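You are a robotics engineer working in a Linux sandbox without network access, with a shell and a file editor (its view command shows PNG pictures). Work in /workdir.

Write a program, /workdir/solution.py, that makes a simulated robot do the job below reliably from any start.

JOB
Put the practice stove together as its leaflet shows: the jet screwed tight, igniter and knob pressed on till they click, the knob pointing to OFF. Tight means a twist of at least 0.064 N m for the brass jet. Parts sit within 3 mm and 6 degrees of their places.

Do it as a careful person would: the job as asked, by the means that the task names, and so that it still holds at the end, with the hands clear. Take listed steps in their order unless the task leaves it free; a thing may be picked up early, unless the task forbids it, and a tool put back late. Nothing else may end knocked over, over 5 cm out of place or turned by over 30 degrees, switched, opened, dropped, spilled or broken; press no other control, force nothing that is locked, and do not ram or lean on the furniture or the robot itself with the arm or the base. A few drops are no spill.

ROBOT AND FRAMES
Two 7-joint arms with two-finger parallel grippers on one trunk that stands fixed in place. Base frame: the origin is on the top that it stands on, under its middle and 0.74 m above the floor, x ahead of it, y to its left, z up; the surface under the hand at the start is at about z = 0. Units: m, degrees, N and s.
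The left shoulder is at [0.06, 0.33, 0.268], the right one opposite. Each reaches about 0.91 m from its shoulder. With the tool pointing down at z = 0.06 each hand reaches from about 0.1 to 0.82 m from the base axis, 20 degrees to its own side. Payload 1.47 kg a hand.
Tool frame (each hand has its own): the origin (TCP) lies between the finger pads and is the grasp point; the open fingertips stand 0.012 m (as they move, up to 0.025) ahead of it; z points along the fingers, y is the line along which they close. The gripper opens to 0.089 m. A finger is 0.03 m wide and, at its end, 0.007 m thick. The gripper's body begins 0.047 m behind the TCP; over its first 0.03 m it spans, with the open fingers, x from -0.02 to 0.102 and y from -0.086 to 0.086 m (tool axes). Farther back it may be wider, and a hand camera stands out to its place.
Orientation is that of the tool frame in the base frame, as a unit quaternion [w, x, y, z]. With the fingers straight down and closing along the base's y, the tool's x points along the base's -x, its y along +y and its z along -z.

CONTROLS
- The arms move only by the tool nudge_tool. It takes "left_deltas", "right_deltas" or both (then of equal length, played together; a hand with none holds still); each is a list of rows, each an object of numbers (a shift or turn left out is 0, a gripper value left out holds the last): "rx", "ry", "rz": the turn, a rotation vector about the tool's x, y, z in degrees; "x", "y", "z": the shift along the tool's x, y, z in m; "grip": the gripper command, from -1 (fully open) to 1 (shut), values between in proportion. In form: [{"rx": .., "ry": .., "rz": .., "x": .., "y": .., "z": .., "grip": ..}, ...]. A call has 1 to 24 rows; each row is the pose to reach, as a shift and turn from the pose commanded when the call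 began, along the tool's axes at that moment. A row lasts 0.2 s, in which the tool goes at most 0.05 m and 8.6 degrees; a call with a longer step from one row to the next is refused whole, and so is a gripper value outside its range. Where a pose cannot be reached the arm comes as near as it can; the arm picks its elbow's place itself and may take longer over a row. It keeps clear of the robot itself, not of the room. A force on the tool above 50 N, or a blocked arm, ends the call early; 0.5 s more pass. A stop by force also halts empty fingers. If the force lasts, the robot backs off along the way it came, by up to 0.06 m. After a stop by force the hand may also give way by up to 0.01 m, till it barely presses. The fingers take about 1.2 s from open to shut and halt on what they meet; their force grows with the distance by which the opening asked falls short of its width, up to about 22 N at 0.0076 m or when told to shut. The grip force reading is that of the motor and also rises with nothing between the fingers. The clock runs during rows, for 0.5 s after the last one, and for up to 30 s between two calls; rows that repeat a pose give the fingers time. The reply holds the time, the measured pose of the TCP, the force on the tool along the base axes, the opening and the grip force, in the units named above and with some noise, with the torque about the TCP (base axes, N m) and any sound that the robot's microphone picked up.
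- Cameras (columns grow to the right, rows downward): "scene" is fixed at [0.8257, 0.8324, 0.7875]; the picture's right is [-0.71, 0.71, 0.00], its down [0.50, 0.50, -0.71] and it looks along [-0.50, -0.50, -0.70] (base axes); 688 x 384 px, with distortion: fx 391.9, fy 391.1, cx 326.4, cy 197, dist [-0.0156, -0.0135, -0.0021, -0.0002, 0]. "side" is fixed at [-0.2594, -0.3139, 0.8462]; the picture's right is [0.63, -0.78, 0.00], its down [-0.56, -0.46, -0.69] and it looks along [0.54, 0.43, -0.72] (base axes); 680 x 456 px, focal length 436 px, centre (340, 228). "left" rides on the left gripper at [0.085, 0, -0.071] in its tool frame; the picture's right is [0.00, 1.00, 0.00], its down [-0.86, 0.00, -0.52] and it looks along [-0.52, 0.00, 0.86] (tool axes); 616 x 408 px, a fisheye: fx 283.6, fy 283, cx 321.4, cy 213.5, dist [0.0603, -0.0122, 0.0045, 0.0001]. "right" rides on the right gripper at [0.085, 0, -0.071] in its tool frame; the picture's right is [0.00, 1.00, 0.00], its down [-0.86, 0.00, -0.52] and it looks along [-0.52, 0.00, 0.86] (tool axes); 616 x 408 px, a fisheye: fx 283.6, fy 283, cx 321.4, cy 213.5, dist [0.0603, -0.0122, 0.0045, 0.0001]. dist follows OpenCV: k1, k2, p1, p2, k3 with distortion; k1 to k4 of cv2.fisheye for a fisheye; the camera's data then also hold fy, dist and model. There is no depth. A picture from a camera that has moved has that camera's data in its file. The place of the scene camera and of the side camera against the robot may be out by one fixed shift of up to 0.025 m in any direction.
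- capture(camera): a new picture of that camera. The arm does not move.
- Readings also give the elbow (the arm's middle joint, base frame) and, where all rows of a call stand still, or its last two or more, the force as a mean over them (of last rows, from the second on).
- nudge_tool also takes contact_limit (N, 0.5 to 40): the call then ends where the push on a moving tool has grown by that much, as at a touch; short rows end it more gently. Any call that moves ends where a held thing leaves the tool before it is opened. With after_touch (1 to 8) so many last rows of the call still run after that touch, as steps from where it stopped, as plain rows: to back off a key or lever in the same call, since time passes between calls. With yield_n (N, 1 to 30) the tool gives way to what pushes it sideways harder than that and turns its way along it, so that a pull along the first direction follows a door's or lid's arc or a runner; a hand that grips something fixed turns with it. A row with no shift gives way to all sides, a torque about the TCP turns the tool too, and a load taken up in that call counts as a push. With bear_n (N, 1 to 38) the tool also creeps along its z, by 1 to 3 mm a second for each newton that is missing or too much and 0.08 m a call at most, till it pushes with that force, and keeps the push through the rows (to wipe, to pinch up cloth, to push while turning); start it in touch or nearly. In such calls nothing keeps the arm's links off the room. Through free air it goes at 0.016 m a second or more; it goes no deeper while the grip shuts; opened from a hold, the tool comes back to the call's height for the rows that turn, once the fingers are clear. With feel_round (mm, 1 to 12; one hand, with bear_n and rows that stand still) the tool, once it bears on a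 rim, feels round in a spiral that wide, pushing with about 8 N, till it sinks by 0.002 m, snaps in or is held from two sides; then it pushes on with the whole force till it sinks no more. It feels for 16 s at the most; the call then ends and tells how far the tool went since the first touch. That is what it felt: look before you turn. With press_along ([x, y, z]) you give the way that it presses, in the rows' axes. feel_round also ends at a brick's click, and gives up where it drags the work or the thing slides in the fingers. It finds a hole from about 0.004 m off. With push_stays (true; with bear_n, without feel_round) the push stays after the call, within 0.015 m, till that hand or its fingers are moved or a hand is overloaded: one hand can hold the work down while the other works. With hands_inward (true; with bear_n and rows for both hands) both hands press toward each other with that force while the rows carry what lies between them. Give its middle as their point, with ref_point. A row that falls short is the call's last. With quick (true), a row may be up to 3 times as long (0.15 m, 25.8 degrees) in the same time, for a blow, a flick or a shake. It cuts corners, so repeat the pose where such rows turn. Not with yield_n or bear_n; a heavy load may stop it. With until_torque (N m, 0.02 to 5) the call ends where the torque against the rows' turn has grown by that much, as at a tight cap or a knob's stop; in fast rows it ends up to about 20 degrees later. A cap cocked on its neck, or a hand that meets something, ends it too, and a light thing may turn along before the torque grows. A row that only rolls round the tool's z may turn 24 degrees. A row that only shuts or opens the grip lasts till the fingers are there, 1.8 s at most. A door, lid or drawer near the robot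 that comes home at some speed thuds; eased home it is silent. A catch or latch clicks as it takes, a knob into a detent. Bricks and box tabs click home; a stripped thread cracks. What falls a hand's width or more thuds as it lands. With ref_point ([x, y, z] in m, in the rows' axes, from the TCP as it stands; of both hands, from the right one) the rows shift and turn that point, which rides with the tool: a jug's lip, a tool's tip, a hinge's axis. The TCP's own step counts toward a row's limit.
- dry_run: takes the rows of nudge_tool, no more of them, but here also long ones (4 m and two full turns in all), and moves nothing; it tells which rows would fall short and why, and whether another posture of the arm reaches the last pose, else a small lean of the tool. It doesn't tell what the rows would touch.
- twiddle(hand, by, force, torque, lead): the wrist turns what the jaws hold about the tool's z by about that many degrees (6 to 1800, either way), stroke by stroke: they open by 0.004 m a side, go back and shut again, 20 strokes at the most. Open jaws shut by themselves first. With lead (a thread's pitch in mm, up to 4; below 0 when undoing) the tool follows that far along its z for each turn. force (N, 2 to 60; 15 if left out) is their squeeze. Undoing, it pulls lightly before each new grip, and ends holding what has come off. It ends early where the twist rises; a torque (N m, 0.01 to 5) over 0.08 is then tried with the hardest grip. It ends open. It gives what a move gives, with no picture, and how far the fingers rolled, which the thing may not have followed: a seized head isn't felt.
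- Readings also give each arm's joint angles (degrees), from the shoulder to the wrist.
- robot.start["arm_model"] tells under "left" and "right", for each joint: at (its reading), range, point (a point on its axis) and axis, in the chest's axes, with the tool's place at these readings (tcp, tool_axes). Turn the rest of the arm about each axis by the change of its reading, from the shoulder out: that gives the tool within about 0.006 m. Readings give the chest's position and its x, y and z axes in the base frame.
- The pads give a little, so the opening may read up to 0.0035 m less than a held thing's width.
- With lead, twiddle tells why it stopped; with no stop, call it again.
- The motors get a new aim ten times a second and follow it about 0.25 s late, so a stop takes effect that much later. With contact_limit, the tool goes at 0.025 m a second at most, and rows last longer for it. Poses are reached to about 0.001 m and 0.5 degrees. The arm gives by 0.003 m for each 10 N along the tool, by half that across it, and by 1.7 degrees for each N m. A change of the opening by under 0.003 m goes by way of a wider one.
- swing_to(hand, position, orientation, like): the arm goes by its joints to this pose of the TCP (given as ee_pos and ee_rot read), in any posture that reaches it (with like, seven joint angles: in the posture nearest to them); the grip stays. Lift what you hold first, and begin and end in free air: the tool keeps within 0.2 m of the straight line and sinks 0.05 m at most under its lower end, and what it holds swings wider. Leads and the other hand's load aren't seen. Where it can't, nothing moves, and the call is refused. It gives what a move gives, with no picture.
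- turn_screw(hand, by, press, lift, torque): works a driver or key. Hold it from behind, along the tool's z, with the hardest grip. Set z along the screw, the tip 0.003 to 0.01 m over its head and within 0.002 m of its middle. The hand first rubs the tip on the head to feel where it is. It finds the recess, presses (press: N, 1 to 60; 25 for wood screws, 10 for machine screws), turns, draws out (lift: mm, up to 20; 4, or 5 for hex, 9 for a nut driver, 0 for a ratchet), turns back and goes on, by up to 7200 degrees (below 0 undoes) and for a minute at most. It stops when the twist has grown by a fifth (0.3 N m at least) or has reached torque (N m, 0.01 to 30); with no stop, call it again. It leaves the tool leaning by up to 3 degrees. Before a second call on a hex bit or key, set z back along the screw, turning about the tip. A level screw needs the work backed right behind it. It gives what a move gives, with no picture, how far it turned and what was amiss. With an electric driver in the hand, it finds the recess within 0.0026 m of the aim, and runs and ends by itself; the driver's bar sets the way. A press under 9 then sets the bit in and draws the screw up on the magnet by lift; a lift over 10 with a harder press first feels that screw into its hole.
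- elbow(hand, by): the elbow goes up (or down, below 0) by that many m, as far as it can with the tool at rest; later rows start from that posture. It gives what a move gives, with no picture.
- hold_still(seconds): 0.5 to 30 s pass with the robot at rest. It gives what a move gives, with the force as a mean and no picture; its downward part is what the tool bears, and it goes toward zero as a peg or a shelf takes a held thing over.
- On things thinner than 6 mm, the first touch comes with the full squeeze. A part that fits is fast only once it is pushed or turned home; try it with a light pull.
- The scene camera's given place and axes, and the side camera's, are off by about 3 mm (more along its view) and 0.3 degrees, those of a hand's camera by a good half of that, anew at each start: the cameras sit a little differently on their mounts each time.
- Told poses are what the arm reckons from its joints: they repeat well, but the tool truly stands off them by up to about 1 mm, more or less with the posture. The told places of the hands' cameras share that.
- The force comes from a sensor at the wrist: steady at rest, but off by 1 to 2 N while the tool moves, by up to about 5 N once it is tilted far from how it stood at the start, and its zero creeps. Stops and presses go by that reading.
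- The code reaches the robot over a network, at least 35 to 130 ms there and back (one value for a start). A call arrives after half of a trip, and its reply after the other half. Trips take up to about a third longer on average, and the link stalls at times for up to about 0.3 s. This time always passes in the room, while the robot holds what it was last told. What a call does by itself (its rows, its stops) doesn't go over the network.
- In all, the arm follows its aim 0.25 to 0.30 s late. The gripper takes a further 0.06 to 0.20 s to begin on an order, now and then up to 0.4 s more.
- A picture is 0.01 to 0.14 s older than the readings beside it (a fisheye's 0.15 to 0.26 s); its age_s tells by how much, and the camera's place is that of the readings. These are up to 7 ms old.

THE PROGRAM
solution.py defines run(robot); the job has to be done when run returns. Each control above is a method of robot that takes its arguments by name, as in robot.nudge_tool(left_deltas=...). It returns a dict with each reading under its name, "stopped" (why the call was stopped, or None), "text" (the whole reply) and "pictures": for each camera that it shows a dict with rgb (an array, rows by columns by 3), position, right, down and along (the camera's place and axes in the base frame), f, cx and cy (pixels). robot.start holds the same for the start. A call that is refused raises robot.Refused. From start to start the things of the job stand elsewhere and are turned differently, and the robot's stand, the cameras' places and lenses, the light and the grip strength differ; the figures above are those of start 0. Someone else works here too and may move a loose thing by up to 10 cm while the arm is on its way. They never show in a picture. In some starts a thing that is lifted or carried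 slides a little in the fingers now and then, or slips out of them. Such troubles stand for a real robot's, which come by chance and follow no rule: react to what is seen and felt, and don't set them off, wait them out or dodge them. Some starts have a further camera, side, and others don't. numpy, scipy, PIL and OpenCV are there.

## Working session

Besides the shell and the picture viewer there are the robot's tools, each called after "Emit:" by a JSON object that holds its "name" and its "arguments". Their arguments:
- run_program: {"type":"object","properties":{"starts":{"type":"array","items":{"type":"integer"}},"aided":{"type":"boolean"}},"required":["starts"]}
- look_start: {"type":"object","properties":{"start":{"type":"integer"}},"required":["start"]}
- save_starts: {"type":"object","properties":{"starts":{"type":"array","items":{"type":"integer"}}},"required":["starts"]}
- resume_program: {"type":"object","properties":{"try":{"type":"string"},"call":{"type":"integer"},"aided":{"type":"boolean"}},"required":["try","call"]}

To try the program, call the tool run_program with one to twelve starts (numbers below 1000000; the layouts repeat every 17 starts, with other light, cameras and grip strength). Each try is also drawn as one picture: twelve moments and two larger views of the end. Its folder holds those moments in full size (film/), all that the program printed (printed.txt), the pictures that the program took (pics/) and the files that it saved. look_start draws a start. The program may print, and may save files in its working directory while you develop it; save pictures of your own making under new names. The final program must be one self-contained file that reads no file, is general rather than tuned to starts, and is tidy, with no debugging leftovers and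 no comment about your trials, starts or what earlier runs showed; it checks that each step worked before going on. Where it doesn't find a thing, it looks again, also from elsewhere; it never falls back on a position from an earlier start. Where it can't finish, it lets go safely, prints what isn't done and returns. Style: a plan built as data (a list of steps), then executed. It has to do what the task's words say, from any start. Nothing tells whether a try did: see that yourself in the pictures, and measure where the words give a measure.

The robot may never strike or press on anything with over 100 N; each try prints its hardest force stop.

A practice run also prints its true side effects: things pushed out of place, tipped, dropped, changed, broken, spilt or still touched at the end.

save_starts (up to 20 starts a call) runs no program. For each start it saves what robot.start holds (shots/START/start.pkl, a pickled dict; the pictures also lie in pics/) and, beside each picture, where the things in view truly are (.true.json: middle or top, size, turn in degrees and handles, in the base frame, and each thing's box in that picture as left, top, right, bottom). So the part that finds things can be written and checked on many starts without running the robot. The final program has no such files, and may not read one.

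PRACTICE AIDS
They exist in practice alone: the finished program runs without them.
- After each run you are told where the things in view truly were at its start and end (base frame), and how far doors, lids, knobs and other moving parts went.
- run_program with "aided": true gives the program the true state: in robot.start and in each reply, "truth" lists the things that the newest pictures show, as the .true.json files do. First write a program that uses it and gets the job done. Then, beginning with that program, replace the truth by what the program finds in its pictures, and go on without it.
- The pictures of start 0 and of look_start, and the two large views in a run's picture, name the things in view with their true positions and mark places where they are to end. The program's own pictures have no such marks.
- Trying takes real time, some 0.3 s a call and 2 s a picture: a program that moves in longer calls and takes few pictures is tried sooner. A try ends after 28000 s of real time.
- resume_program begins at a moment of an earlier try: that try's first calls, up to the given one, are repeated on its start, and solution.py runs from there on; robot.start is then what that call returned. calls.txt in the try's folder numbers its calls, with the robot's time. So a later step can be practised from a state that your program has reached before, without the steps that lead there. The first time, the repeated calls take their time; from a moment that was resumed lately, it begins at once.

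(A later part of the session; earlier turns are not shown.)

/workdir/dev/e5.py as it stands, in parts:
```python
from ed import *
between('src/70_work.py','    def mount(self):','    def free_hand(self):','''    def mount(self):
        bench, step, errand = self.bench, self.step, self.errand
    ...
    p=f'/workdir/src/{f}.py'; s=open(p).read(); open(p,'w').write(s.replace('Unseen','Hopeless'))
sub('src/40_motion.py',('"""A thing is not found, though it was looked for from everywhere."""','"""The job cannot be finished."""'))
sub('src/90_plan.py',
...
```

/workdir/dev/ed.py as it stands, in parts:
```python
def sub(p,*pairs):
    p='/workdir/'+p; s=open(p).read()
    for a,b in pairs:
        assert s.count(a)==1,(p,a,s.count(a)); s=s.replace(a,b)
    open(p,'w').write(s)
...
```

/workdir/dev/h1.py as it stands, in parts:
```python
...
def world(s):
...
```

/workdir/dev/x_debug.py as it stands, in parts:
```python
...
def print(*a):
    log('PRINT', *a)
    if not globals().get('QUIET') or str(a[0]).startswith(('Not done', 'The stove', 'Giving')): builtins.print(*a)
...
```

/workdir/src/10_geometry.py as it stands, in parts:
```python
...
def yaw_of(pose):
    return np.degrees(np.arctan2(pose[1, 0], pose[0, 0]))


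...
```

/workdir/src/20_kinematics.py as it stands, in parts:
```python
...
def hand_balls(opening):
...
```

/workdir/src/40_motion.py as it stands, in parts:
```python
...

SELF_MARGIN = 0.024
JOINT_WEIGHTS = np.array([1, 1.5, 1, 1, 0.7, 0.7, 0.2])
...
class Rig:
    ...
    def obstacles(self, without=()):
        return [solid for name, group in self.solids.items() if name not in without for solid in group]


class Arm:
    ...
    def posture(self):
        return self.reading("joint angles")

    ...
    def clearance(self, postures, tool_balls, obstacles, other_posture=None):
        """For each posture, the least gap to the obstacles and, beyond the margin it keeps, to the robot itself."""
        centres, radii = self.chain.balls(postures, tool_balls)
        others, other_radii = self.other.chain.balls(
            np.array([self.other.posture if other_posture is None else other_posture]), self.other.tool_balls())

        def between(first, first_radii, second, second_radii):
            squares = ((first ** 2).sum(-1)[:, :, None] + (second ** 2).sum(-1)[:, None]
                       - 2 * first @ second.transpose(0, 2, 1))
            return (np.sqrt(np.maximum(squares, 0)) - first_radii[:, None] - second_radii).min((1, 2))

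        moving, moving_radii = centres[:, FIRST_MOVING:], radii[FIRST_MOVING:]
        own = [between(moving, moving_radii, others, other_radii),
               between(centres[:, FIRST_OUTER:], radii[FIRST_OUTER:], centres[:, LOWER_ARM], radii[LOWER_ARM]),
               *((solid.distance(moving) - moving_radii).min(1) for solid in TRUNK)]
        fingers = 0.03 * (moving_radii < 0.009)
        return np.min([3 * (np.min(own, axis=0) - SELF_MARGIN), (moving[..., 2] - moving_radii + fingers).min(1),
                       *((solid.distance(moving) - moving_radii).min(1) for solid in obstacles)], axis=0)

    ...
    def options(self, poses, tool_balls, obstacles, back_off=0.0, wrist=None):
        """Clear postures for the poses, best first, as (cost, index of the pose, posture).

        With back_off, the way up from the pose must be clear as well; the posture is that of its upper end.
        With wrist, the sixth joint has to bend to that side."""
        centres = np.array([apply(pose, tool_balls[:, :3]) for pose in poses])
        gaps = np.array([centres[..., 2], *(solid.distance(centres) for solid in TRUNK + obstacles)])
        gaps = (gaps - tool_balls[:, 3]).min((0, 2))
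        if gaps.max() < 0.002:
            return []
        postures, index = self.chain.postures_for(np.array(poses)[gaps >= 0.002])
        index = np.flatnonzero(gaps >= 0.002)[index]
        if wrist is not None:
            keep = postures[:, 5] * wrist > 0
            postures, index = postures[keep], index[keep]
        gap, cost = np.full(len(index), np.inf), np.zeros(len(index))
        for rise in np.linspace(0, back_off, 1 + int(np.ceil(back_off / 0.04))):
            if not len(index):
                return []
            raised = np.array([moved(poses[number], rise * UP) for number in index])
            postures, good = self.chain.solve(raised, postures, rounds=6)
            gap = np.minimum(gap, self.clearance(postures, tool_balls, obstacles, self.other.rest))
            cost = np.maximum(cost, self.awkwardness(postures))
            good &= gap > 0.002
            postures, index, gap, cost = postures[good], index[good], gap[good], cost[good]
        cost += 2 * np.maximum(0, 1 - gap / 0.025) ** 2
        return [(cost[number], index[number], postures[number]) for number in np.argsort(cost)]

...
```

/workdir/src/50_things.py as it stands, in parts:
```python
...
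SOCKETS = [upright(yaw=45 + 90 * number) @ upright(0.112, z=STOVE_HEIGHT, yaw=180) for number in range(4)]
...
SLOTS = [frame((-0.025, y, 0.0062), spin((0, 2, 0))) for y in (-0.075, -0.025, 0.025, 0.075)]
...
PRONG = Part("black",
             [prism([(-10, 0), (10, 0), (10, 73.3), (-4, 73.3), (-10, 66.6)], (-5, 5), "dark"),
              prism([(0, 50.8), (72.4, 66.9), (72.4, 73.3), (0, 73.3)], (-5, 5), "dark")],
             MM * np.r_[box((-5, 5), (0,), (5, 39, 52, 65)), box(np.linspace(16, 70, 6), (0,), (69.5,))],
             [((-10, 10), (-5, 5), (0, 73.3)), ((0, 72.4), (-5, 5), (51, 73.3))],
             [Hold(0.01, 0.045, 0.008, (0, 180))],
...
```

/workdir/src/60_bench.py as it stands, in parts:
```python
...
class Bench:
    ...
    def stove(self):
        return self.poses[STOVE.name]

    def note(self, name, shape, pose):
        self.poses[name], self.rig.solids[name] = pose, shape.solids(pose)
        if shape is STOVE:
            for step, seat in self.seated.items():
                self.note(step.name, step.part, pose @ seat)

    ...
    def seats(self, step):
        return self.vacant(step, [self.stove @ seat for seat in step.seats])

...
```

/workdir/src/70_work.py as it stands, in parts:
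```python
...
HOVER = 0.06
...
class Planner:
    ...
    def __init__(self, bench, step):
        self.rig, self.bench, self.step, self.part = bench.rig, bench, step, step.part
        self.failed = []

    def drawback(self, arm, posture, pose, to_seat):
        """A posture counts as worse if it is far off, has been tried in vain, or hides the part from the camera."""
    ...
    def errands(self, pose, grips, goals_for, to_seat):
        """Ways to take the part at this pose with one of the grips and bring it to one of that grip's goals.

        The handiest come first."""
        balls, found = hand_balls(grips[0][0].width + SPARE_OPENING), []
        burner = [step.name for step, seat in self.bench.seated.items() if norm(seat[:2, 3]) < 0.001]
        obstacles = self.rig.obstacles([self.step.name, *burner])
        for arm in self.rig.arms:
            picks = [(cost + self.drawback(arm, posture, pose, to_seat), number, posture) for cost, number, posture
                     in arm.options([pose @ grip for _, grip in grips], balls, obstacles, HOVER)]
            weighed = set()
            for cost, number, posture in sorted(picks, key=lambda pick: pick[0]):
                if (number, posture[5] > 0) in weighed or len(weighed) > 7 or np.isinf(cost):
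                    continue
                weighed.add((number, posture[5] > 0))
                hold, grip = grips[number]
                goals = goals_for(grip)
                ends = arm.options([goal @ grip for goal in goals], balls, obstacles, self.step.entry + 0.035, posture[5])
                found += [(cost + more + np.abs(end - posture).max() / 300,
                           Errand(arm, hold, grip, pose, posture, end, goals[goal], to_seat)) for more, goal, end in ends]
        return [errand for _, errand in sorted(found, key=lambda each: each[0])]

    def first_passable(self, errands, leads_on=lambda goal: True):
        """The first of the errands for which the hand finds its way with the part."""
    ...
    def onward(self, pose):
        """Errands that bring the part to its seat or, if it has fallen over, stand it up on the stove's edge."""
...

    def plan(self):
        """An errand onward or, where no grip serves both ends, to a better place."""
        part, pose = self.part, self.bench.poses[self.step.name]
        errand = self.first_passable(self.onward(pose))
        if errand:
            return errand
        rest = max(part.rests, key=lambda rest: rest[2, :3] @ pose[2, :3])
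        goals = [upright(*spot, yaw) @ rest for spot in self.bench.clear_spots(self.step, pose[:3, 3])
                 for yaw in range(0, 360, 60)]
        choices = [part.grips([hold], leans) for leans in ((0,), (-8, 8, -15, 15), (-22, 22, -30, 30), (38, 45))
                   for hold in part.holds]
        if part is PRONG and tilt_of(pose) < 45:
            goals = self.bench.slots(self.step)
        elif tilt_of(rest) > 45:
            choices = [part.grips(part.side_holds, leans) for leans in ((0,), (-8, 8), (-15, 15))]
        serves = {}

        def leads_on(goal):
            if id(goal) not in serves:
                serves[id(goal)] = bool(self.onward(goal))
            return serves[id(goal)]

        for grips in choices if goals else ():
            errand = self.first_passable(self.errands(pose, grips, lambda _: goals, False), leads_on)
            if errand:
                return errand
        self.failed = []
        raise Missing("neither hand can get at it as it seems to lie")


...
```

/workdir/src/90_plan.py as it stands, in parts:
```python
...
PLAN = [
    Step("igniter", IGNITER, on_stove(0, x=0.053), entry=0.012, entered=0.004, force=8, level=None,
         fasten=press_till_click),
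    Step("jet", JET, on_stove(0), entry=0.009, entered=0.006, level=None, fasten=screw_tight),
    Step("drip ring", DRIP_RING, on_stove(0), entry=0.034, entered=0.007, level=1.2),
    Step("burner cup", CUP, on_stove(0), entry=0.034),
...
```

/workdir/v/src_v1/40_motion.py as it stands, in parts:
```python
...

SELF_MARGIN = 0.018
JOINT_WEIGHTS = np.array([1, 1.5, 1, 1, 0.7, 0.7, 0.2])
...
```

```bash
cd /workdir; cat dev/x_debug.py dev/x_drop.py dev/x_on.py dev/off.py dev/h1.py dev/ed.py dev/g3.py
```

```text
# ---- debugging hooks (development only)
import pickle, time, traceback, builtins, sys, resource
np.set_printoptions(precision=1, suppress=True, linewidth=200)
LOG = open('log.txt', 'a')
STATE = dict(n=0, calls=0, rig=None, tag='survey', t0=time.time(), fits=[])
def log(*a):
    builtins.print(f"[{STATE['calls']} {STATE['rig'].now['clock']:.0f}s]" if STATE['rig'] else '', *a, file=LOG, flush=True)
def print(*a):
    log('PRINT', *a)
    if not globals().get('QUIET') or str(a[0]).startswith(('Not done', 'The stove', 'Giving')): builtins.print(*a)
_call = Rig.call
def call(self, control, **kw):
    STATE['rig'] = self
    try: r = _call(self, control, **kw)
    except Refusal as e:
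        log('REFUSED', control, str(e)[:200], np.array(kw.get('like', 0)).round(0)); raise
    STATE['calls'] += 1
    extra = [l[:110] for l in r['text'].split('\n') if l.startswith(('heard', 'fingers rolled', 'the right tool went', 'the left tool went')) or 'short' in l]
    if r.get('stopped') or extra: log('   ', control, {k: v for k, v in kw.items() if k in ('contact_limit', 'bear_n', 'feel_round')}, (r.get('stopped') or '')[:90], extra)
    if control == 'capture': STATE['pic'] = r['pictures'][kw['camera']]
    return r
Rig.call = call
_look = Arm.look
def look(self):
    v = _look(self); STATE['n'] += 1; f = sys._getframe(1)
    if f.f_code.co_name == 'look_round': f = f.f_back
    v.tag = f"{STATE['n']:03d}_{STATE['tag']}_{f.f_code.co_name}".replace(' ', '-')
    pic = dict(STATE['pic']); pic['rgb'] = cv2.imencode('.png', np.ascontiguousarray(pic['rgb']))[1]; b = STATE['bench']
    pickle.dump(dict(pic=pic, r={k: x for k, x in self.rig.now.items() if k != 'pictures'}, arm=self.name, mount=self.mount_error, cal=self.calibrated, balance=self.balance,
                     poses=dict(b.poses), call=STATE['calls'], seated={s.name: p for s, p in b.seated.items()}, table=(b.table_edges, b.bare_spots, b.bare_room),
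                     mounts={a.name: (a.mount_error, a.balance) for a in self.rig.arms}), open(v.tag + '.pkl', 'wb'))
    return v
Arm.look = look
TN = {'igniter': 'spark igniter', 'jet': 'brass jet', 'flame ring': 'brass flame ring', 'crown': 'brass crown', 'knob': 'stove knob'}
def trues(step):
    n = TN.get(step.name, step.name.rstrip(' 1234'))
    return [t for t in STATE['rig'].now.get('truth') or [] if t['name'] == n]
def versus(step, pose):
    c = trues(step); at = apply(pose, step.part.middle)
    if not c: return '| no truth, at %s tilt %.0f' % (at * 1000, tilt_of(pose))
    t = min(c, key=lambda t: norm(np.array(t['centre']) - at))
    return f"| truth-est {(np.array(t['centre']) - at) * 1000} tilt {t['tilt']} vs {tilt_of(pose):.1f}"
_fit = fit
def fit(views, *a, **k):
    f = _fit(views, *a, **k); STATE['fits'].append(f); return f
def wrap_method(cls, name, after):
    old = getattr(cls, name)
    def new(self, *a, **k):
        STATE['fits'] = []; t = time.process_time()
        r = old(self, *a, **k)
        after(self, r, *a, **k)
        if time.process_time() - t > 12 and name in ('plan', 'route', 'guesses', 'recognise'): log('slow', name, '%.0f' % (time.process_time() - t))
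        return r
    setattr(cls, name, new)
def sups():
    F = STATE['fits']
    return 'none' if not F else f'{F[0].support:.2f}/{F[0].count}' + (f' max {max(f.support for f in F):.2f}' if len(F) > 1 else '')
wrap_method(Bench, 'refine', lambda s, r, step, view: log(' refine', view.tag, r, sups(), versus(step, s.poses[step.name])))
wrap_method(Bench, 'find_fixture', lambda s, r, f, v: log('fixture', f.name, r, sups(), s.poses.get(f.name, np.eye(4))[:2, 3] * 1000))
wrap_method(Bench, 'calibrate', lambda s, r, arm: log('calibrated', arm.name, arm.mount_error[:3, 3] * 1000, s.stove[:2, 3] * 1000, '%.2f' % yaw_of(s.stove)))
wrap_method(Bench, 'survey', lambda s, r: log('survey misses', [x.name for x in s.steps if x.name not in s.poses]))
wrap_method(Bench, 'sight_stove', lambda s, r, *a: log(' stove', sups(), s.stove[:2, 3] * 1000, '%.2f' % yaw_of(s.stove)))
wrap_method(Bench, 'guesses', lambda s, r, step, views, middle, half, cell: log('  guesses', views[0].tag[:3], '%.2f' % half[0], [f"{g[0]:.2f}{'f' if g[2] else 't'}" for g in r[:5]], versus(step, r[0][1]) if r else ''))
wrap_method(Bench, 'recognise', lambda s, r, step, views, place: log(' RECOGNISE', views[0].tag, len(views), place * 1000, r, sups(), versus(step, s.poses[step.name]) if r else [(t['centre'], t['tilt']) for t in trues(step)]))
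def sits(s, r, step, seat, *a):
    f = STATE['fits'][-1]; off = inv(s.stove @ seat) @ f.pose
    log(' SITS', r, f'{f.support:.2f}/{f.count}', (apply(off, step.part.middle) - step.part.middle) * 1000, 'tilt %.1f yaw %.1f' % (tilt_of(off), yaw_of(off)), versus(step, s.stove @ seat))
wrap_method(Bench, 'sits_right', sits)
wrap_method(Planner, 'plan', lambda s, r: log(' plan', r.arm.name, 'seat' if r.to_seat else f'spot {r.goal[:3, 3] * 1000}', 'from', r.source[:3, 3] * 1000, 'q', r.posture.round(0), r.end.round(0), 'lean %.0f' % (180 - tilt_of(r.planned))))
wrap_method(Arm, 'route', lambda s, r, a, goal, *x, **k: r is None and log('   no route', s.name, a.round(0), goal.round(0)))
_mg = Fitter.measure_grip
def measure_grip(self, view):
    e = self.errand; STATE['fits'] = []; g0 = e.grip; _mg(self, view); d = inv(e.grip) @ g0
    log(' grip', view.tag, sups(), 'open %.1f' % (e.arm.opening * 1000), 'moved', apply(inv(e.grip), self.part.middle) * 1000 - apply(inv(g0), self.part.middle) * 1000, unspin(d[:3, :3]), versus(self.step, view.tool @ inv(e.grip)))
Fitter.measure_grip = measure_grip
wrap_method(Fitter, 'insert', lambda s, r: log(' insert', r, (inv(s.errand.goal) @ s.errand.arm.pose @ inv(s.errand.grip))[:3, 3] * 1000))
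_perform = Fitter.perform
def perform(self):
    step = self.step
    STATE['tag'] = step.name; STATE['fitter'] = self; log('=====', step.name, 'real %.0f' % (time.time() - STATE['t0']))
    if not globals().get('GO_ON'): return _perform(self)
    try: _perform(self)
    except Hopeless as e:
        print('SKIPPED', step.name, e)
        if any(a.held_width is not None for a in self.rig.arms): raise
Fitter.perform = perform
_check = Arm.check
def check(self, reply):
    try: return _check(self, reply)
    except Dropped:
        log('  DROP at', self.pose[:3, 3] * 1000, 'open %.1f' % (self.opening * 1000), (reply['stopped'] or '')[:60]); raise
Arm.check = check
_init = Bench.__init__
def init(self, *a):
    _init(self, *a); STATE['bench'] = self
Bench.__init__ = init
_run = run
def run(robot):
    pickle.dump({k: v for k, v in dict(robot.start).items() if k != 'pictures'}, open('start.pkl', 'wb'))
    try: _run(robot)
    except Exception:
        log(traceback.format_exc()); builtins.print('CRASH', traceback.format_exc()[-600:])
    log('end, real %.0f cpu %.0f MB %.0f' % (time.time() - STATE['t0'], time.process_time(), resource.getrusage(resource.RUSAGE_SELF).ru_maxrss / 1000))


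# ---- development only: lets parts fall on purpose, to practise the recovery
QUIET = GO_ON = True
ROUNDS = 12
DROPS = dict(rng=None, done=set(), left=None)
ODDS = {'igniter': .9, 'jet': .8, 'knob': .7, 'drip ring': .35, 'burner cup': .35, 'flame ring': .35, 'flame ring cover': .35, 'crown': .5, 'crown cap': .5}
_bring = Fitter.bring
def bring(self):
    if DROPS['rng'] is None: DROPS['rng'] = np.random.default_rng(int(abs(self.bench.stove[0, 3]) * 1e7))
    rng, e = DROPS['rng'], self.errand; arm = e.arm
    if self.step.name not in DROPS['done']:
        DROPS['done'].add(self.step.name)
        if rng.uniform() < ODDS.get(self.step.name, .55):
            way = [arm.posture] + (arm.route(arm.posture, e.end, arm.tool_balls(), self.rig.obstacles(), low=True) or [])
            lengths = np.r_[0, np.cumsum([np.abs(b - a)[:6].max() + 1e-3 for a, b in zip(way, way[1:])])]
            at = lambda s: np.array([np.interp(s, lengths, np.array(way)[:, j]) for j in range(7)])
            s = rng.uniform() ** 1.3 * lengths[-1]
            arm.travel(at(max(s - 7, 0)))
            rows = arm.rows_to(arm.chain.pose(at(min(s + 7, lengths[-1]))), rng.uniform(.012, .03))
            rows += [dict(rows[-1]) for _ in range(3)]
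            for row in rows[max(len(rows) // 2 - 2, 0):]: row['grip'] = float(1 - 2 * (arm.opening + .012) / FULL_OPENING)
            self.rig.call('nudge_tool', **{arm.name + '_deltas': rows})
            log('  INJECTED drop, share %.2f' % (s / lengths[-1]))
            arm.check(dict(stopped='left the tool'))
    _bring(self)
Fitter.bring = bring
_search = Bench.search
def search(self, step, near):
    if near is not None and self.close_in(step, near): return
    raise Hopeless('not seen nearby')
Bench.search = search
GO_ON = True
import pickle,glob,json,sys,os,time
def boot(*extra):
    g={}
    for f in sorted(glob.glob('/workdir/src/[0-9]*.py'))+list(extra): exec(compile(open(f).read(),f,'exec'),g)
    return g
class Fake:
    class Refused(Exception): pass
    def __init__(s,start): s.start=start
def shot(s):
    st=pickle.load(open(f'/workdir/shots/{s}/start.pkl','rb')); T=[]
    for f in glob.glob(f'/workdir/shots/{s}/pics/*.true.json'):
        d=json.load(open(f)); d=d if isinstance(d,list) else d.get('things',d)
        for t in d:
            if not any(t['name']==u['name'] and t['centre']==u['centre'] for u in T): T.append(t)
    st['truth']=T
    return Fake(st)
class Run:
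    def __init__(s,g,run):
        s.g=g; s.dir='/workdir/runs/'+run
        n=int(run.split('start')[1])
        s.robot=Fake(pickle.load(open(s.dir+'/start.pkl','rb'))) if os.path.exists(s.dir+'/start.pkl') else shot(n%17)
        s.rig=g['Rig'](s.robot)
    def has(s,f): return os.path.exists(f'{s.dir}/{f}.pkl')
    def view(s,f):
        d=pickle.load(open(f'{s.dir}/{f}.pkl','rb')); s.rig.now.update(d['r'])
        arm=[a for a in s.rig.arms if a.name==d['arm']][0]
        v=s.g['View'](d['pic'],arm); v.raw=d['pic']['rgb']; v.r=d['r']; v.tag=f
        return v
def overlay(g,v,pieces,pose,size=300,depth=None,pad=30,full=False,gain=1.3,text=''):
    import cv2,numpy as np
    S=4; im=cv2.convertScaleAbs(cv2.resize(np.ascontiguousarray(v.raw[:,:,::-1]),None,fx=S,fy=S,interpolation=cv2.INTER_CUBIC),alpha=gain)
    T=np.linalg.inv(v.pose)@pose
    P,n,e,st=g['edge_samples'](v,pieces,T,v.depth() if depth is None else depth,2)
    U=v.pixels(g['apply'](T,P)); ok=(np.abs(((U-e)*n).sum(1))<0.8)&(st>0.024)
    U=(U+.5)*S
    for u,o in zip(U,ok): cv2.circle(im,tuple(u.astype(int)),2 if full else 1,(255,255,0) if o else (0,0,255),-1)
    if full: return cv2.resize(im,(size,int(size*408/616)),interpolation=cv2.INTER_AREA)
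    if not len(U): U=(v.project(pose[:3,3])[None]+.5)*S
    mid=(U.min(0)+U.max(0))/2; sz=int((U.max(0)-U.min(0)).max()+pad*2)
    im=cv2.resize(cv2.getRectSubPix(im,(sz,sz),tuple(map(float,mid))),(size,size),interpolation=cv2.INTER_AREA)
    cv2.putText(im,text or v.tag,(3,12),0,0.4,(0,255,255),1)
    return im
NAMES={'igniter':'spark igniter','jet':'brass jet','drip':'drip ring','cup':'burner cup','flame':'brass flame ring','cover':'flame ring cover','crown':'brass crown','cap':'crown cap','knob':'stove knob','prong':'pan prong'}
def tpose(g,t):
    up=g['upright']; n=t['name']; p=up(*t['centre'][:2],t['centre'][2]-t['size'][2]/2,t['yaw'])
    if n=='burner cup': p=p@up(0,-0.007,0,90)
    if n=='stove knob': p=p@up(yaw=90)
    if n=='pan prong': p=p@up(0.031,0,0,180)
    if n=='practice stove': p=up(t['centre'][0],t['centre'][1]+.0555,0)
    return p
def true_near(g,v,key):
    import numpy as np
    c=[t for t in v.r['truth'] if t['name']==NAMES[key.rstrip('0123')]]
    if not c: return None
    return tpose(g,min(c,key=lambda t:np.linalg.norm(np.array(t['centre'])-v.tool[:3,3])))
def calibrate(g,r):
    import numpy as np
    inv=np.linalg.inv; nudged=g['nudged']
    S=tpose(g,[t for t in r.robot.start['truth'] if t['name']=='practice stove'][0])
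    V0=[r.view(f'{k}_done') for k in NAMES if r.has(f'{k}_done') and k!='knob']
    for a in r.rig.arms:
        V=[v for v in V0 if v.arm is a]
        if not V: continue
        ch,sup,n=g['solve_outlines'](V,g['STOVE'].pieces,lambda c:[inv(v.told@nudged(c[6:]))@S@nudged(c) for v in V],[.0007,.0007,1e-5,.1,.1,.2,.002,.002,.002,.2,.2,.2],10)
        a.mount_error=nudged(ch[6:]); a.calibrated=True; a.S=S@nudged(ch)
    return S
class Try:
    def __init__(s,g,run):
        s.g=g; s.dir=glob.glob('/workdir/runs/'+run+'*')[0]; s.robot=Fake(pickle.load(open(s.dir+'/start.pkl','rb'))); s.rig=g['Rig'](s.robot)
        s.bench=g['Bench'](s.rig,g['PLAN']); s.steps={x.name:x for x in g['PLAN']}
    def tags(s,pat='*'): return sorted(os.path.basename(f)[:-4] for f in glob.glob(f'{s.dir}/[0-9][0-9][0-9]_{pat}.pkl'))
    def view(s,n):
        import cv2
        f=glob.glob(f'{s.dir}/{n:03d}_*.pkl')[0] if isinstance(n,int) else f'{s.dir}/{n}.pkl'
        d=pickle.load(open(f,'rb')); s.rig.now.update(d['r']); pic=dict(d['pic']); pic['rgb']=cv2.imdecode(pic['rgb'],1)
        arm=[a for a in s.rig.arms if a.name==d['arm']][0]; arm.balance=d['balance']
        if d['cal']: arm.mount_error,arm.calibrated=d['mount'],True
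        v=s.g['View'](pic,arm); v.raw=pic['rgb']; v.r=d['r']; v.tag=os.path.basename(f)[:-4]; v.poses=d['poses']; v.call=d['call']
        s.bench.poses={}; s.rig.solids={}
        shapes={**{k:x.part for k,x in s.steps.items()},**{x.name:x for x in (s.g['STOVE'],s.g['LEAFLET'],s.g['HOLDER'])}}
        s.bench.seated={}
        for k,p in d['poses'].items(): s.bench.note(k,shapes[k],p)
        s.bench.seated={s.steps[k]:p for k,p in d.get('seated',{}).items()}
        if 'table' in d: s.bench.table_edges,s.bench.bare_spots,s.bench.bare_room=d['table']
        return v
# offline planning test: layouts, optionally with the target moved
from off import *
g=boot(); globals().update(g); np.set_printoptions(precision=0,suppress=True,linewidth=200)
TN={'igniter':'spark igniter','jet':'brass jet','flame ring':'brass flame ring','crown':'brass crown','knob':'stove knob'}
def tp(t):
    n=t['name']; p=tpose(g,t)
    if n=='stove leaflet': p=p@upright(0,-.0965,0,90)
    if n=='prong holder': p=p@upright(yaw=90)
    return p
def world(s):
    rb=shot(s); rig=Rig(rb); b=Bench(rig,PLAN); T={t['name']:tp(t) for t in rb.start['truth']}; G=np.stack(np.meshgrid(np.arange(-.1,.7,.03),np.arange(-.45,.7,.03),0),-1).reshape(-1,3); b.bare_spots=G; b.bare_room=np.minimum(np.minimum(G[:,0]+.1,.7-G[:,0]),np.minimum(G[:,1]+.45,.7-G[:,1]))
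    b.note('stove',STOVE,T['practice stove']); b.note('leaflet',LEAFLET,T['stove leaflet']); b.note('prong holder',HOLDER,T['prong holder'])
    for st in PLAN:
        n=TN.get(st.name,st.name)
        if st.part is PRONG: b.note(st.name,st.part,T['prong holder']@SLOTS[int(st.name[-1])-1])
        elif n in T: b.note(st.name,st.part,T[n])
    log=[]
    def setq(arm,q):
        P=arm.chain.pose(q); rig.now[arm.name+'_joint angles']=q; rig.now[arm.name+'_ee_pos']=P[:3,3]; rig.now[arm.name+'_ee_rot']=np.roll(Rotation.from_matrix(P[:3,:3]).as_quat(),1)
    def call(control,**k):
        if control=='swing_to':
            arm=[a for a in rig.arms if a.name==k['hand']][0]; setq(arm,np.array(k['like'])); log.append(k['position'][2])
        if control=='nudge_tool':
            for a in rig.arms:
                rows=k.get(a.name+'_deltas')
                if rows and 'grip' in rows[-1]: rig.now[a.name+'_opening']=(1-rows[-1]['grip'])/2*FULL_OPENING
        return dict(stopped=None,text='')
    rig.call=call
    for a in rig.arms: setq(a,a.rest)
    return rig,b,None,log
def do(rig,b,W,log,st):
    out=''; W=Fitter(b,st)
    for k in range(3):
        e=W.hover(); e.grip=e.planned; arm=e.arm; lean=180-tilt_of(e.grip); P=b.forget(st.name)
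        rig.now[arm.name+'_opening']=e.hold.width; arm.take(st.part.balls(e.grip)); del log[:]
        ok=arm.travel(e.end) or arm.go_to_any([moved(e.goal@e.grip,(st.entry+.035)*UP)]) is not None; arm.take(None)
        if not ok: raise Trouble('no carry')
        out+=arm.name[0]+('F' if e.posture[5]<0 else '')+(f'[lean {lean:.0f} from {P[:2,3]*1000}]' if not e.to_seat or lean>1 else '')+f'{(max(log)-(arm.pose[2,3] if e.to_seat else 0))*100:.0f}/{len(log)} '
        b.note(st.name,st.part,e.goal)
        if e.to_seat: b.seated[st]=inv(b.stove)@e.goal; return out
    raise Trouble('loop')
if __name__=='__main__':
  for s in map(int,sys.argv[1:]):
    rig,b,W,log=world(s); t0=time.time(); out=[]
    for st in PLAN:
        if st.name not in b.poses: out.append(st.name+' unseen'); continue
        P=b.poses[st.name]
        try: out.append(do(rig,b,W,log,st))
        except Trouble as e:
            out.append(f'**{st.name} {P[:2,3]*1000}: {e}**'); P=b.seats(st)[0]; b.note(st.name,st.part,P); b.seated[st]=inv(b.stove)@P
    print(s,'%.0fs'%(time.time()-t0),'|'.join(out),flush=True)
def sub(p,*pairs):
    p='/workdir/'+p; s=open(p).read()
    for a,b in pairs:
        assert s.count(a)==1,(p,a,s.count(a)); s=s.replace(a,b)
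    open(p,'w').write(s)
def between(p,a,b,new):
    p='/workdir/'+p; s=open(p).read(); i=s.index(a); j=s.index(b,i+1) if b else len(s)
    open(p,'w').write(s[:i]+new+s[j:])
from off import *
import cv2,numpy as np
g=boot()
ims=[]
for a in sys.argv[1:]:
    run,n=a.split(':'); t=Try(g,run); v=t.view(int(n))
    im=cv2.convertScaleAbs(np.ascontiguousarray(v.raw[:,:,::-1]),alpha=1.2); cv2.putText(im,a+' '+v.tag,(5,15),0,.5,(0,255,255),1); ims.append(im)
while len(ims)%3: ims.append(ims[0]*0)
cv2.imwrite('/workdir/v/a.png',np.vstack([np.hstack(ims[i:i+3]) for i in range(0,len(ims),3)]))
```

```bash
cd /workdir; grep -n "SELF_MARGIN" v/src_v1/*.py; grep -n -A8 "===== jet" runs/018_start42/log.txt | cut -c1-220; cd dev; python3 - <<'E'
from ed import *
sub('src/40_motion.py',("SELF_MARGIN = 0.024","SELF_MARGIN = 0.018"),("np.min([3 * (np.min(own","np.min([2 * (np.min(own"),("cost += 2 * np.maximum(0, 1 - gap / 0.025) ** 2","cost += 3 * np.maximum(0, 1 - gap / 0.025) ** 2"))
E
export OMP_NUM_THREADS=1; (python3 h1.py 0 1 2 3 4 5 6 7 8 > /tmp/a.txt &  python3 h1.py 9 10 11 12 13 14 15 16 > /tmp/b.txt; wait); cat /tmp/a.txt /tmp/b.txt
```

```text
v/src_v1/40_motion.py:3:SELF_MARGIN = 0.018
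v/src_v1/40_motion.py:143:        return np.min([3 * (np.min(own, axis=0) - SELF_MARGIN), (moving[..., 2] - moving_radii + fingers).min(1),
22:[100 152s] ===== jet real 403
23-[100 152s]  plan right spot [ 300. -350.] from [120. -14.   0.] q [ 76. -14.   0. 157.  13.  37.  80.] lean 8
24-[105 162s]  refine 023_jet_pick True ['0.00/0', '0.00/0', '0.00/0'] [120. -14.   0.] | truth-est [-0.7 -0.7  0. ] tilt 0 vs 0.0
25-[105 162s]  plan right spot [ 300. -350.] from [120. -14.   0.] q [ 76. -14.   0. 157.  13.  37.  80.] lean 8
26-[110 170s]  refine 024_jet_pick True ['0.00/0'] [120. -14.   0.] | truth-est [-0.7 -0.7  0. ] tilt 0 vs 0.0
27-[115 175s]  grip 025_jet_pick ['0.49/51', '0.23/53'] open 16.1 moved in tool [-0.5  0.1 -0. ] [-0.  -0.7  0. ] | truth-est [ 0.4 -0.2 -0.1] tilt 0 vs 0.6
28-[124 185s]  grip 026_jet_bring ['0.84/50', '0.84/50'] open 16.1 moved in tool [ 0.3  0.2 -0.1] [-0.1  0.5  0. ] | truth-est [ 0.5 -0.9  0.1] tilt 0 vs 0.1
29-[128 190s]     nudge_tool {'contact_limit': 3} stopped in row 8 (right hand): the force on the tool changed by as much as was asked; the commanded pose now lies on the row's lin []
30-[130 193s]  plan right seat from [ 300. -350.    0.] q [ -5. -34.   0. 172.   0.  41.  25.] lean 0
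0 24s l5/6 |lF[lean 0 from [165. 201.]]20/18 l5/4 |l12/9 |l[lean 15 from [240. 419.]]12/1 l0/4 |l0/6 |l0/6 |l0/4 |l1/7 |l6/7 |r6/9 |l1/4 |l5/4 |lF[lean 0 from [115. 215.]]14/5 r1/3 
1 38s r5/5 |l[lean 30 from [ -4. 238.]]21/12 r1/6 |l0/7 |lF[lean 0 from [207. 353.]]23/8 l1/8 |l0/11 |rF12/9 |rF16/12 |r[lean 30 from [ 135. -405.]]11/6 r1/7 |r1/6 |r0/6 |l8/8 |**pan prong 4 [ 389. -196.]: neither hand can get at it as it seems to lie**|l0/3 
2 26s l[lean 30 from [138. 399.]]10/3 l5/7 |lF[lean 15 from [130. 237.]]9/9 l5/9 |l12/9 |r1/5 |l0/6 |r0/5 |r0/8 |r1/7 |r0/6 |r0/4 |r5/6 |l3/6 |r[lean 30 from [  90. -231.]]10/3 l0/3 
3 17s l5/3 |l[lean 0 from [481. 124.]]14/2 l5/5 |l0/4 |r0/6 |l0/8 |r0/5 |r0/3 |r0/6 |r0/6 |r0/4 |r5/6 |l1/5 |rF[lean 0 from [ 193. -307.]]10/7 l0/7 
4 19s lF[lean 15 from [164. 271.]]14/5 l5/4 |lF[lean 15 from [139. 414.]]9/2 l5/6 |l0/6 |l0/4 |l0/8 |l1/4 |rF9/8 |r1/6 |r0/6 |r0/4 |r5/6 |l5/8 |l0/4 
5 15s r22/7 |r1/6 |l0/6 |r5/6 |l0/8 |l1/4 |r0/3 |r1/7 |r0/6 |r0/4 |r5/6 |l1/5 |l[lean 0 from [124.  12.]]14/5 l0/4 
6 22s l5/3 |l[lean 0 from [471. 143.]]14/3 l5/4 |l0/6 |r1/5 |l0/7 |r1/5 |l[lean 8 from [  97. -149.]]15/6 l1/4 |l[lean 15 from [ 187. -220.]]9/3 l1/7 |r0/6 |r0/4 |r5/6 |l1/5 |l0/2 
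7 11s lF7/6 |r5/4 |l0/6 |l0/4 |l0/8 |rF20/10 |r0/6 |l1/4 |r0/6 |r0/5 |r5/8 |r0/3 |l0/6 
8 16s r0/3 |l[lean 8 from [120. -15.]]21/9 l5/8 |l12/5 |r1/5 |l0/8 |r1/5 |r0/6 |rF8/6 |r5/5 |r0/6 |r5/8 |l3/7 |rF1/8 
9 11s r0/4 |lF7/11 |l5/5 |r0/6 |l0/4 |l0/4 |r1/4 |l0/6 |r0/6 |r0/4 |r5/6 |l2/6 |l0/3 
10 14s r5/5 |l5/4 |l0/6 |r5/6 |l0/7 |r0/6 |r5/7 |r0/5 |r1/6 |r0/5 |r5/8 |r0/5 |l0/4 
11 17s l5/3 |r5/6 |l7/7 |lF[lean 0 from [ 69. 506.]]22/6 l1/5 |l0/4 |l2/5 |r2/6 |l0/4 |r0/5 |r5/7 |r0/4 |l3/6 |l[lean 15 from [109.  39.]]11/3 l0/4 
12 11s r0/4 |r5/4 |l1/7 |r0/4 |l0/6 |r0/4 |l0/3 |rF6/6 |r0/5 |r1/6 |r5/8 |r0/4 |r1/4 
13 22s l[lean 30 from [148. 392.]]10/3 l5/8 |l[lean 15 from [233. 410.]]11/3 l5/6 |l5/5 |l0/4 |l0/6 |r1/5 |l0/4 |l1/7 |r0/6 |r0/4 |r5/6 |l0/6 |rF1/10 
14 13s l1/4 |l5/4 |l1/7 |r0/4 |lF6/6 |r0/4 |l2/5 |rF0/6 |r1/6 |r0/4 |r5/8 |r0/3 |r12/4 
15 13s l5/5 |l5/4 |l0/6 |r1/5 |l0/7 |l2/5 |rF1/9 |l1/7 |r0/6 |r5/7 |r0/4 |l0/7 |l0/2 
16 22s r[lean 30 from [105.  14.]]21/8 r5/5 |l5/3 |l0/4 |r1/3 |l2/4 |r0/6 |l5/5 |l[lean 8 from [  79. -140.]]21/8 l0/4 |r0/6 |r0/4 |r5/8 |r0/3 |l0/3 
```

```bash
cd /workdir/dev; cat > h5.py <<'E'
from h1 import *
s=int(sys.argv[1]); rig,b,W,log=world(s)
print('stove',b.stove[:2,3]*1000,yaw_of(b.stove),'holder',b.poses['prong holder'][:2,3]*1000,yaw_of(b.poses['prong holder']))
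for st in PLAN:
    if st.part is PRONG: break
    P=b.seats(st)[0]; b.note(st.name,st.part,P); b.seated[st]=inv(b.stove)@P
st=PLAN[8]
grips=PRONG.grips(PRONG.holds); balls=hand_balls(0.024)
ob=rig.obstacles([x.name for x in PLAN[:12]])
for what,poses,up in (('slot',[b.poses['prong holder']@x for x in SLOTS],HOVER),('socket',[b.stove@x for x in SOCKETS],0.061)):
  for P in poses:
    print(what,P[:2,3]*1000,'%.0f'%yaw_of(P),[(a.name[0],sorted({(int(n),'F' if q[5]<0 else 'n') for c,n,q in a.options([P@g for _,g in grips],balls,ob,up)})) for a in rig.arms])
E
export OMP_NUM_THREADS=1; python3 h5.py 1; python3 h5.py 2;  python3 h5.py 4
```

```text
stove [220. 130.] 0.0 holder [ 405. -273.] -7.000000000000004
slot [ 371. -344.] -7 [('l', []), ('r', [(0, 'F'), (0, 'n'), (1, 'F'), (1, 'n')])]
slot [ 377. -295.] -7 [('l', [(0, 'n'), (1, 'n')]), ('r', [(0, 'F'), (0, 'n'), (1, 'F'), (1, 'n')])]
slot [ 383. -245.] -7 [('l', [(0, 'n'), (1, 'n')]), ('r', [(0, 'F'), (0, 'n'), (1, 'F'), (1, 'n')])]
slot [ 389. -196.] -7 [('l', [(0, 'n'), (1, 'n')]), ('r', [(0, 'F'), (0, 'n'), (1, 'F'), (1, 'n')])]
socket [299. 209.] -135 [('l', [(0, 'n'), (1, 'n')]), ('r', [(0, 'n'), (1, 'n')])]
socket [141. 209.] -45 [('l', [(1, 'F')]), ('r', [])]
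socket [141.  50.] 45 [('l', [(0, 'n'), (1, 'n')]), ('r', [(0, 'F'), (0, 'n'), (1, 'F'), (1, 'n')])]
socket [299.  50.] 135 [('l', [(0, 'F'), (0, 'n'), (1, 'F'), (1, 'n')]), ('r', [(0, 'F'), (0, 'n'), (1, 'F'), (1, 'n')])]
stove [320. 130.] 0.0 holder [ 468. -234.] -3.000000000000007
slot [ 439. -308.] -3 [('l', []), ('r', [(0, 'F'), (1, 'F'), (1, 'n')])]
slot [ 442. -258.] -3 [('l', [(0, 'n'), (1, 'n')]), ('r', [(0, 'F'), (0, 'n'), (1, 'F'), (1, 'n')])]
slot [ 444. -208.] -3 [('l', [(0, 'n'), (1, 'n')]), ('r', [(0, 'F'), (0, 'n'), (1, 'F'), (1, 'n')])]
slot [ 447. -158.] -3 [('l', [(0, 'n'), (1, 'n')]), ('r', [(0, 'F'), (0, 'n'), (1, 'F'), (1, 'n')])]
socket [399. 209.] -135 [('l', [(0, 'F'), (0, 'n'), (1, 'F'), (1, 'n')]), ('r', [(0, 'n'), (1, 'n')])]
socket [241. 209.] -45 [('l', [(0, 'F'), (0, 'n'), (1, 'F'), (1, 'n')]), ('r', [(1, 'n')])]
socket [241.  50.] 45 [('l', [(0, 'n'), (1, 'n')]), ('r', [(0, 'F'), (0, 'n'), (1, 'F'), (1, 'n')])]
socket [399.  50.] 135 [('l', [(0, 'F'), (0, 'n'), (1, 'F')]), ('r', [(0, 'F'), (0, 'n'), (1, 'F'), (1, 'n')])]
stove [320. 130.] 0.0 holder [ 539. -237.] -3.000000000000007
slot [ 510. -311.] -3 [('l', []), ('r', [(0, 'F'), (0, 'n'), (1, 'F'), (1, 'n')])]
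slot [ 513. -261.] -3 [('l', []), ('r', [(0, 'F'), (0, 'n'), (1, 'F'), (1, 'n')])]
slot [ 515. -211.] -3 [('l', []), ('r', [(0, 'F'), (0, 'n'), (1, 'F'), (1, 'n')])]
slot [ 518. -161.] -3 [('l', [(0, 'n'), (1, 'n')]), ('r', [(0, 'F'), (0, 'n'), (1, 'F'), (1, 'n')])]
socket [399. 209.] -135 [('l', [(0, 'F'), (0, 'n'), (1, 'F'), (1, 'n')]), ('r', [(0, 'n'), (1, 'n')])]
socket [241. 209.] -45 [('l', [(0, 'F'), (0, 'n'), (1, 'F'), (1, 'n')]), ('r', [(1, 'n')])]
socket [241.  50.] 45 [('l', [(0, 'n'), (1, 'n')]), ('r', [(0, 'F'), (0, 'n'), (1, 'F'), (1, 'n')])]
socket [399.  50.] 135 [('l', [(0, 'F'), (0, 'n'), (1, 'F')]), ('r', [(0, 'F'), (0, 'n'), (1, 'F'), (1, 'n')])]
```

```bash
cd /workdir/dev; python3 - <<'E'
from ed import *
sub('src/70_work.py',
("        self.failed = []\n\n    def drawback","        self.failed, self.wrist_may_flip = [], False\n\n    def drawback"),
("""                ends = arm.options([goal @ grip for goal in goals], balls, obstacles, self.step.entry + 0.035, posture[5])
""","""                ends = arm.options([goal @ grip for goal in goals], balls, obstacles, self.step.entry + 0.035,
                                   None if self.wrist_may_flip else posture[5])
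"""),
('''    def plan(self):
        """An errand onward or, where no grip serves both ends, to a better place."""
        part, pose = self.part, self.bench.poses[self.step.name]
        errand = self.first_passable(self.onward(pose))
        if errand:
            return errand
        rest =''','''    def to_better_place(self, pose):
        """An errand to a free place from where the part can go onward."""
        part = self.part
        rest ='''),
('''            if errand:
                return errand
        self.failed = []
''','''            if errand:
                return errand
        return None

    def plan(self):
        """The next errand. The wrist flips over with a part only as a last resort, since that takes it high up."""
        pose = self.bench.poses[self.step.name]
        for flip in (False, True):
            self.wrist_may_flip = flip
            errand = self.first_passable(self.onward(pose)) or self.to_better_place(pose)
            if errand:
                return errand
        self.failed = []
'''))
E
export OMP_NUM_THREADS=1; python3 h1.py 1; ls ../runs/018_start38 | tr '\n' ' ' | cut -c1-3000; grep -n "fixture\|calibr\|survey" ../runs/018_start38/log.txt
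```

```text
1 44s r5/5 |l[lean 30 from [ -4. 238.]]21/12 r1/6 |l0/7 |lF[lean 0 from [207. 353.]]23/8 l1/8 |l0/11 |rF12/9 |rF16/12 |r[lean 30 from [ 135. -405.]]11/6 r1/7 |r1/6 |r0/6 |l8/8 |l24/8 |l0/3 
001_survey_look_over.pkl 002_survey_look_over.pkl 003_survey_look_over.pkl 004_survey_look_over.pkl 005_survey_look_over.pkl 006_survey_look_over.pkl 007_survey_look_over.pkl 008_survey_look_over.pkl 009_survey_look_round.pkl 010_survey_look_round.pkl 011_survey_look_round.pkl 012_survey_look_round.pkl 013_survey_look_round.pkl 014_survey_look_round.pkl 015_survey_look_round.pkl 016_survey_look_round.pkl 017_igniter_pick.pkl 018_igniter_pick.pkl 019_igniter_pick.pkl 020_igniter_pick.pkl 021_igniter_pick.pkl 022_igniter_pick.pkl 023_igniter_pick.pkl 024_igniter_pick.pkl 025_igniter_pick.pkl 026_igniter_pick.pkl 027_igniter_pick.pkl 028_igniter_pick.pkl 029_igniter_pick.pkl 030_igniter_pick.pkl 031_igniter_pick.pkl 032_igniter_pick.pkl 033_jet_pick.pkl 034_jet_pick.pkl 035_jet_pick.pkl 036_jet_bring.pkl 037_jet_pick.pkl 038_jet_pick.pkl 039_jet_pick.pkl 040_jet_bring.pkl 041_jet_look_round.pkl 042_jet_look_round.pkl 043_drip-ring_pick.pkl 044_drip-ring_pick.pkl 045_drip-ring_pick.pkl 046_drip-ring_bring.pkl 047_drip-ring_look_round.pkl 048_drip-ring_look_round.pkl 049_burner-cup_pick.pkl 050_burner-cup_pick.pkl 051_burner-cup_pick.pkl 052_burner-cup_look_round.pkl 053_burner-cup_look_round.pkl 054_burner-cup_look_round.pkl 055_burner-cup_pick.pkl 056_burner-cup_pick.pkl 057_burner-cup_pick.pkl 058_burner-cup_bring.pkl 059_burner-cup_look_round.pkl 060_burner-cup_look_round.pkl 061_flame-ring_pick.pkl 062_flame-ring_pick.pkl 063_flame-ring_pick.pkl 064_flame-ring_look_round.pkl 065_flame-ring_look_round.pkl 066_flame-ring_look_round.pkl 067_flame-ring_pick.pkl 068_flame-ring_pick.pkl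 069_flame-ring_look_round.pkl 070_flame-ring_look_round.pkl 071_flame-ring_look_round.pkl 072_flame-ring_pick.pkl 073_flame-ring_pick.pkl 074_flame-ring_pick.pkl 075_flame-ring_bring.pkl 076_flame-ring_look_round.pkl 077_flame-ring_look_round.pkl 078_flame-ring-cover_pick.pkl 079_flame-ring-cover_pick.pkl 080_flame-ring-cover_pick.pkl 081_flame-ring-cover_bring.pkl 082_flame-ring-cover_look_round.pkl 083_flame-ring-cover_look_round.pkl 084_crown_pick.pkl 085_crown_pick.pkl 086_crown_pick.pkl 087_crown_bring.pkl 088_crown_look_round.pkl 089_crown_look_round.pkl 090_crown-cap_pick.pkl 091_crown-cap_pick.pkl 092_crown-cap_pick.pkl 093_crown-cap_bring.pkl 094_crown-cap_look_round.pkl 095_crown-cap_look_round.pkl 096_pan-prong-1_pick.pkl 097_pan-prong-1_pick.pkl 098_pan-prong-1_pick.pkl 099_pan-prong-1_bring.pkl 100_pan-prong-1_look_round.pkl 101_pan-prong-1_look_round.pkl 102_pan-prong-2_pick.pkl 103_pan-prong-2_pick.pkl 104_pan-prong-2_look_round.pkl 105_pan-prong-2_look_round.pkl 106_pan-prong-2_look_round.pkl 107_pan-prong-2_look_over.pkl 108_pan-prong-2_look_over.pkl 109_pan-prong-2_look_over.pkl 110_pan-prong-2_look_over.pkl 111_pan-prong-2_look_over.pkl 112_pan-prong-2_look_over.pkl 113_pan-prong-2_look_over.pkl 114_pan-prong-2_look_over.pkl 115_pan-prong-2_look_over.pkl 116_pan-prong-2_look_over.pkl 117_pan-prong-2_look_over.pkl 118_pan-prong-2_look_over.pkl 119_pan-
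1:[36 42s] fixture stove True ['0.69/559'] [318.2 130.3]
2:[36 42s] fixture leaflet True ['0.42/1169'] [532.7 106. ]
3:[36 42s] fixture prong holder True [] [ 534. -236.]
4:[50 63s] calibrated right [ 0.6 -2.9  1. ] [320.4 130.3] 0.11
5:[66 87s] calibrated left [-1.8 -2.   2. ] [320.6 130.4] 0.06
6:[66 87s] fixture leaflet True ['0.62/1139'] [534.  106.1]
```

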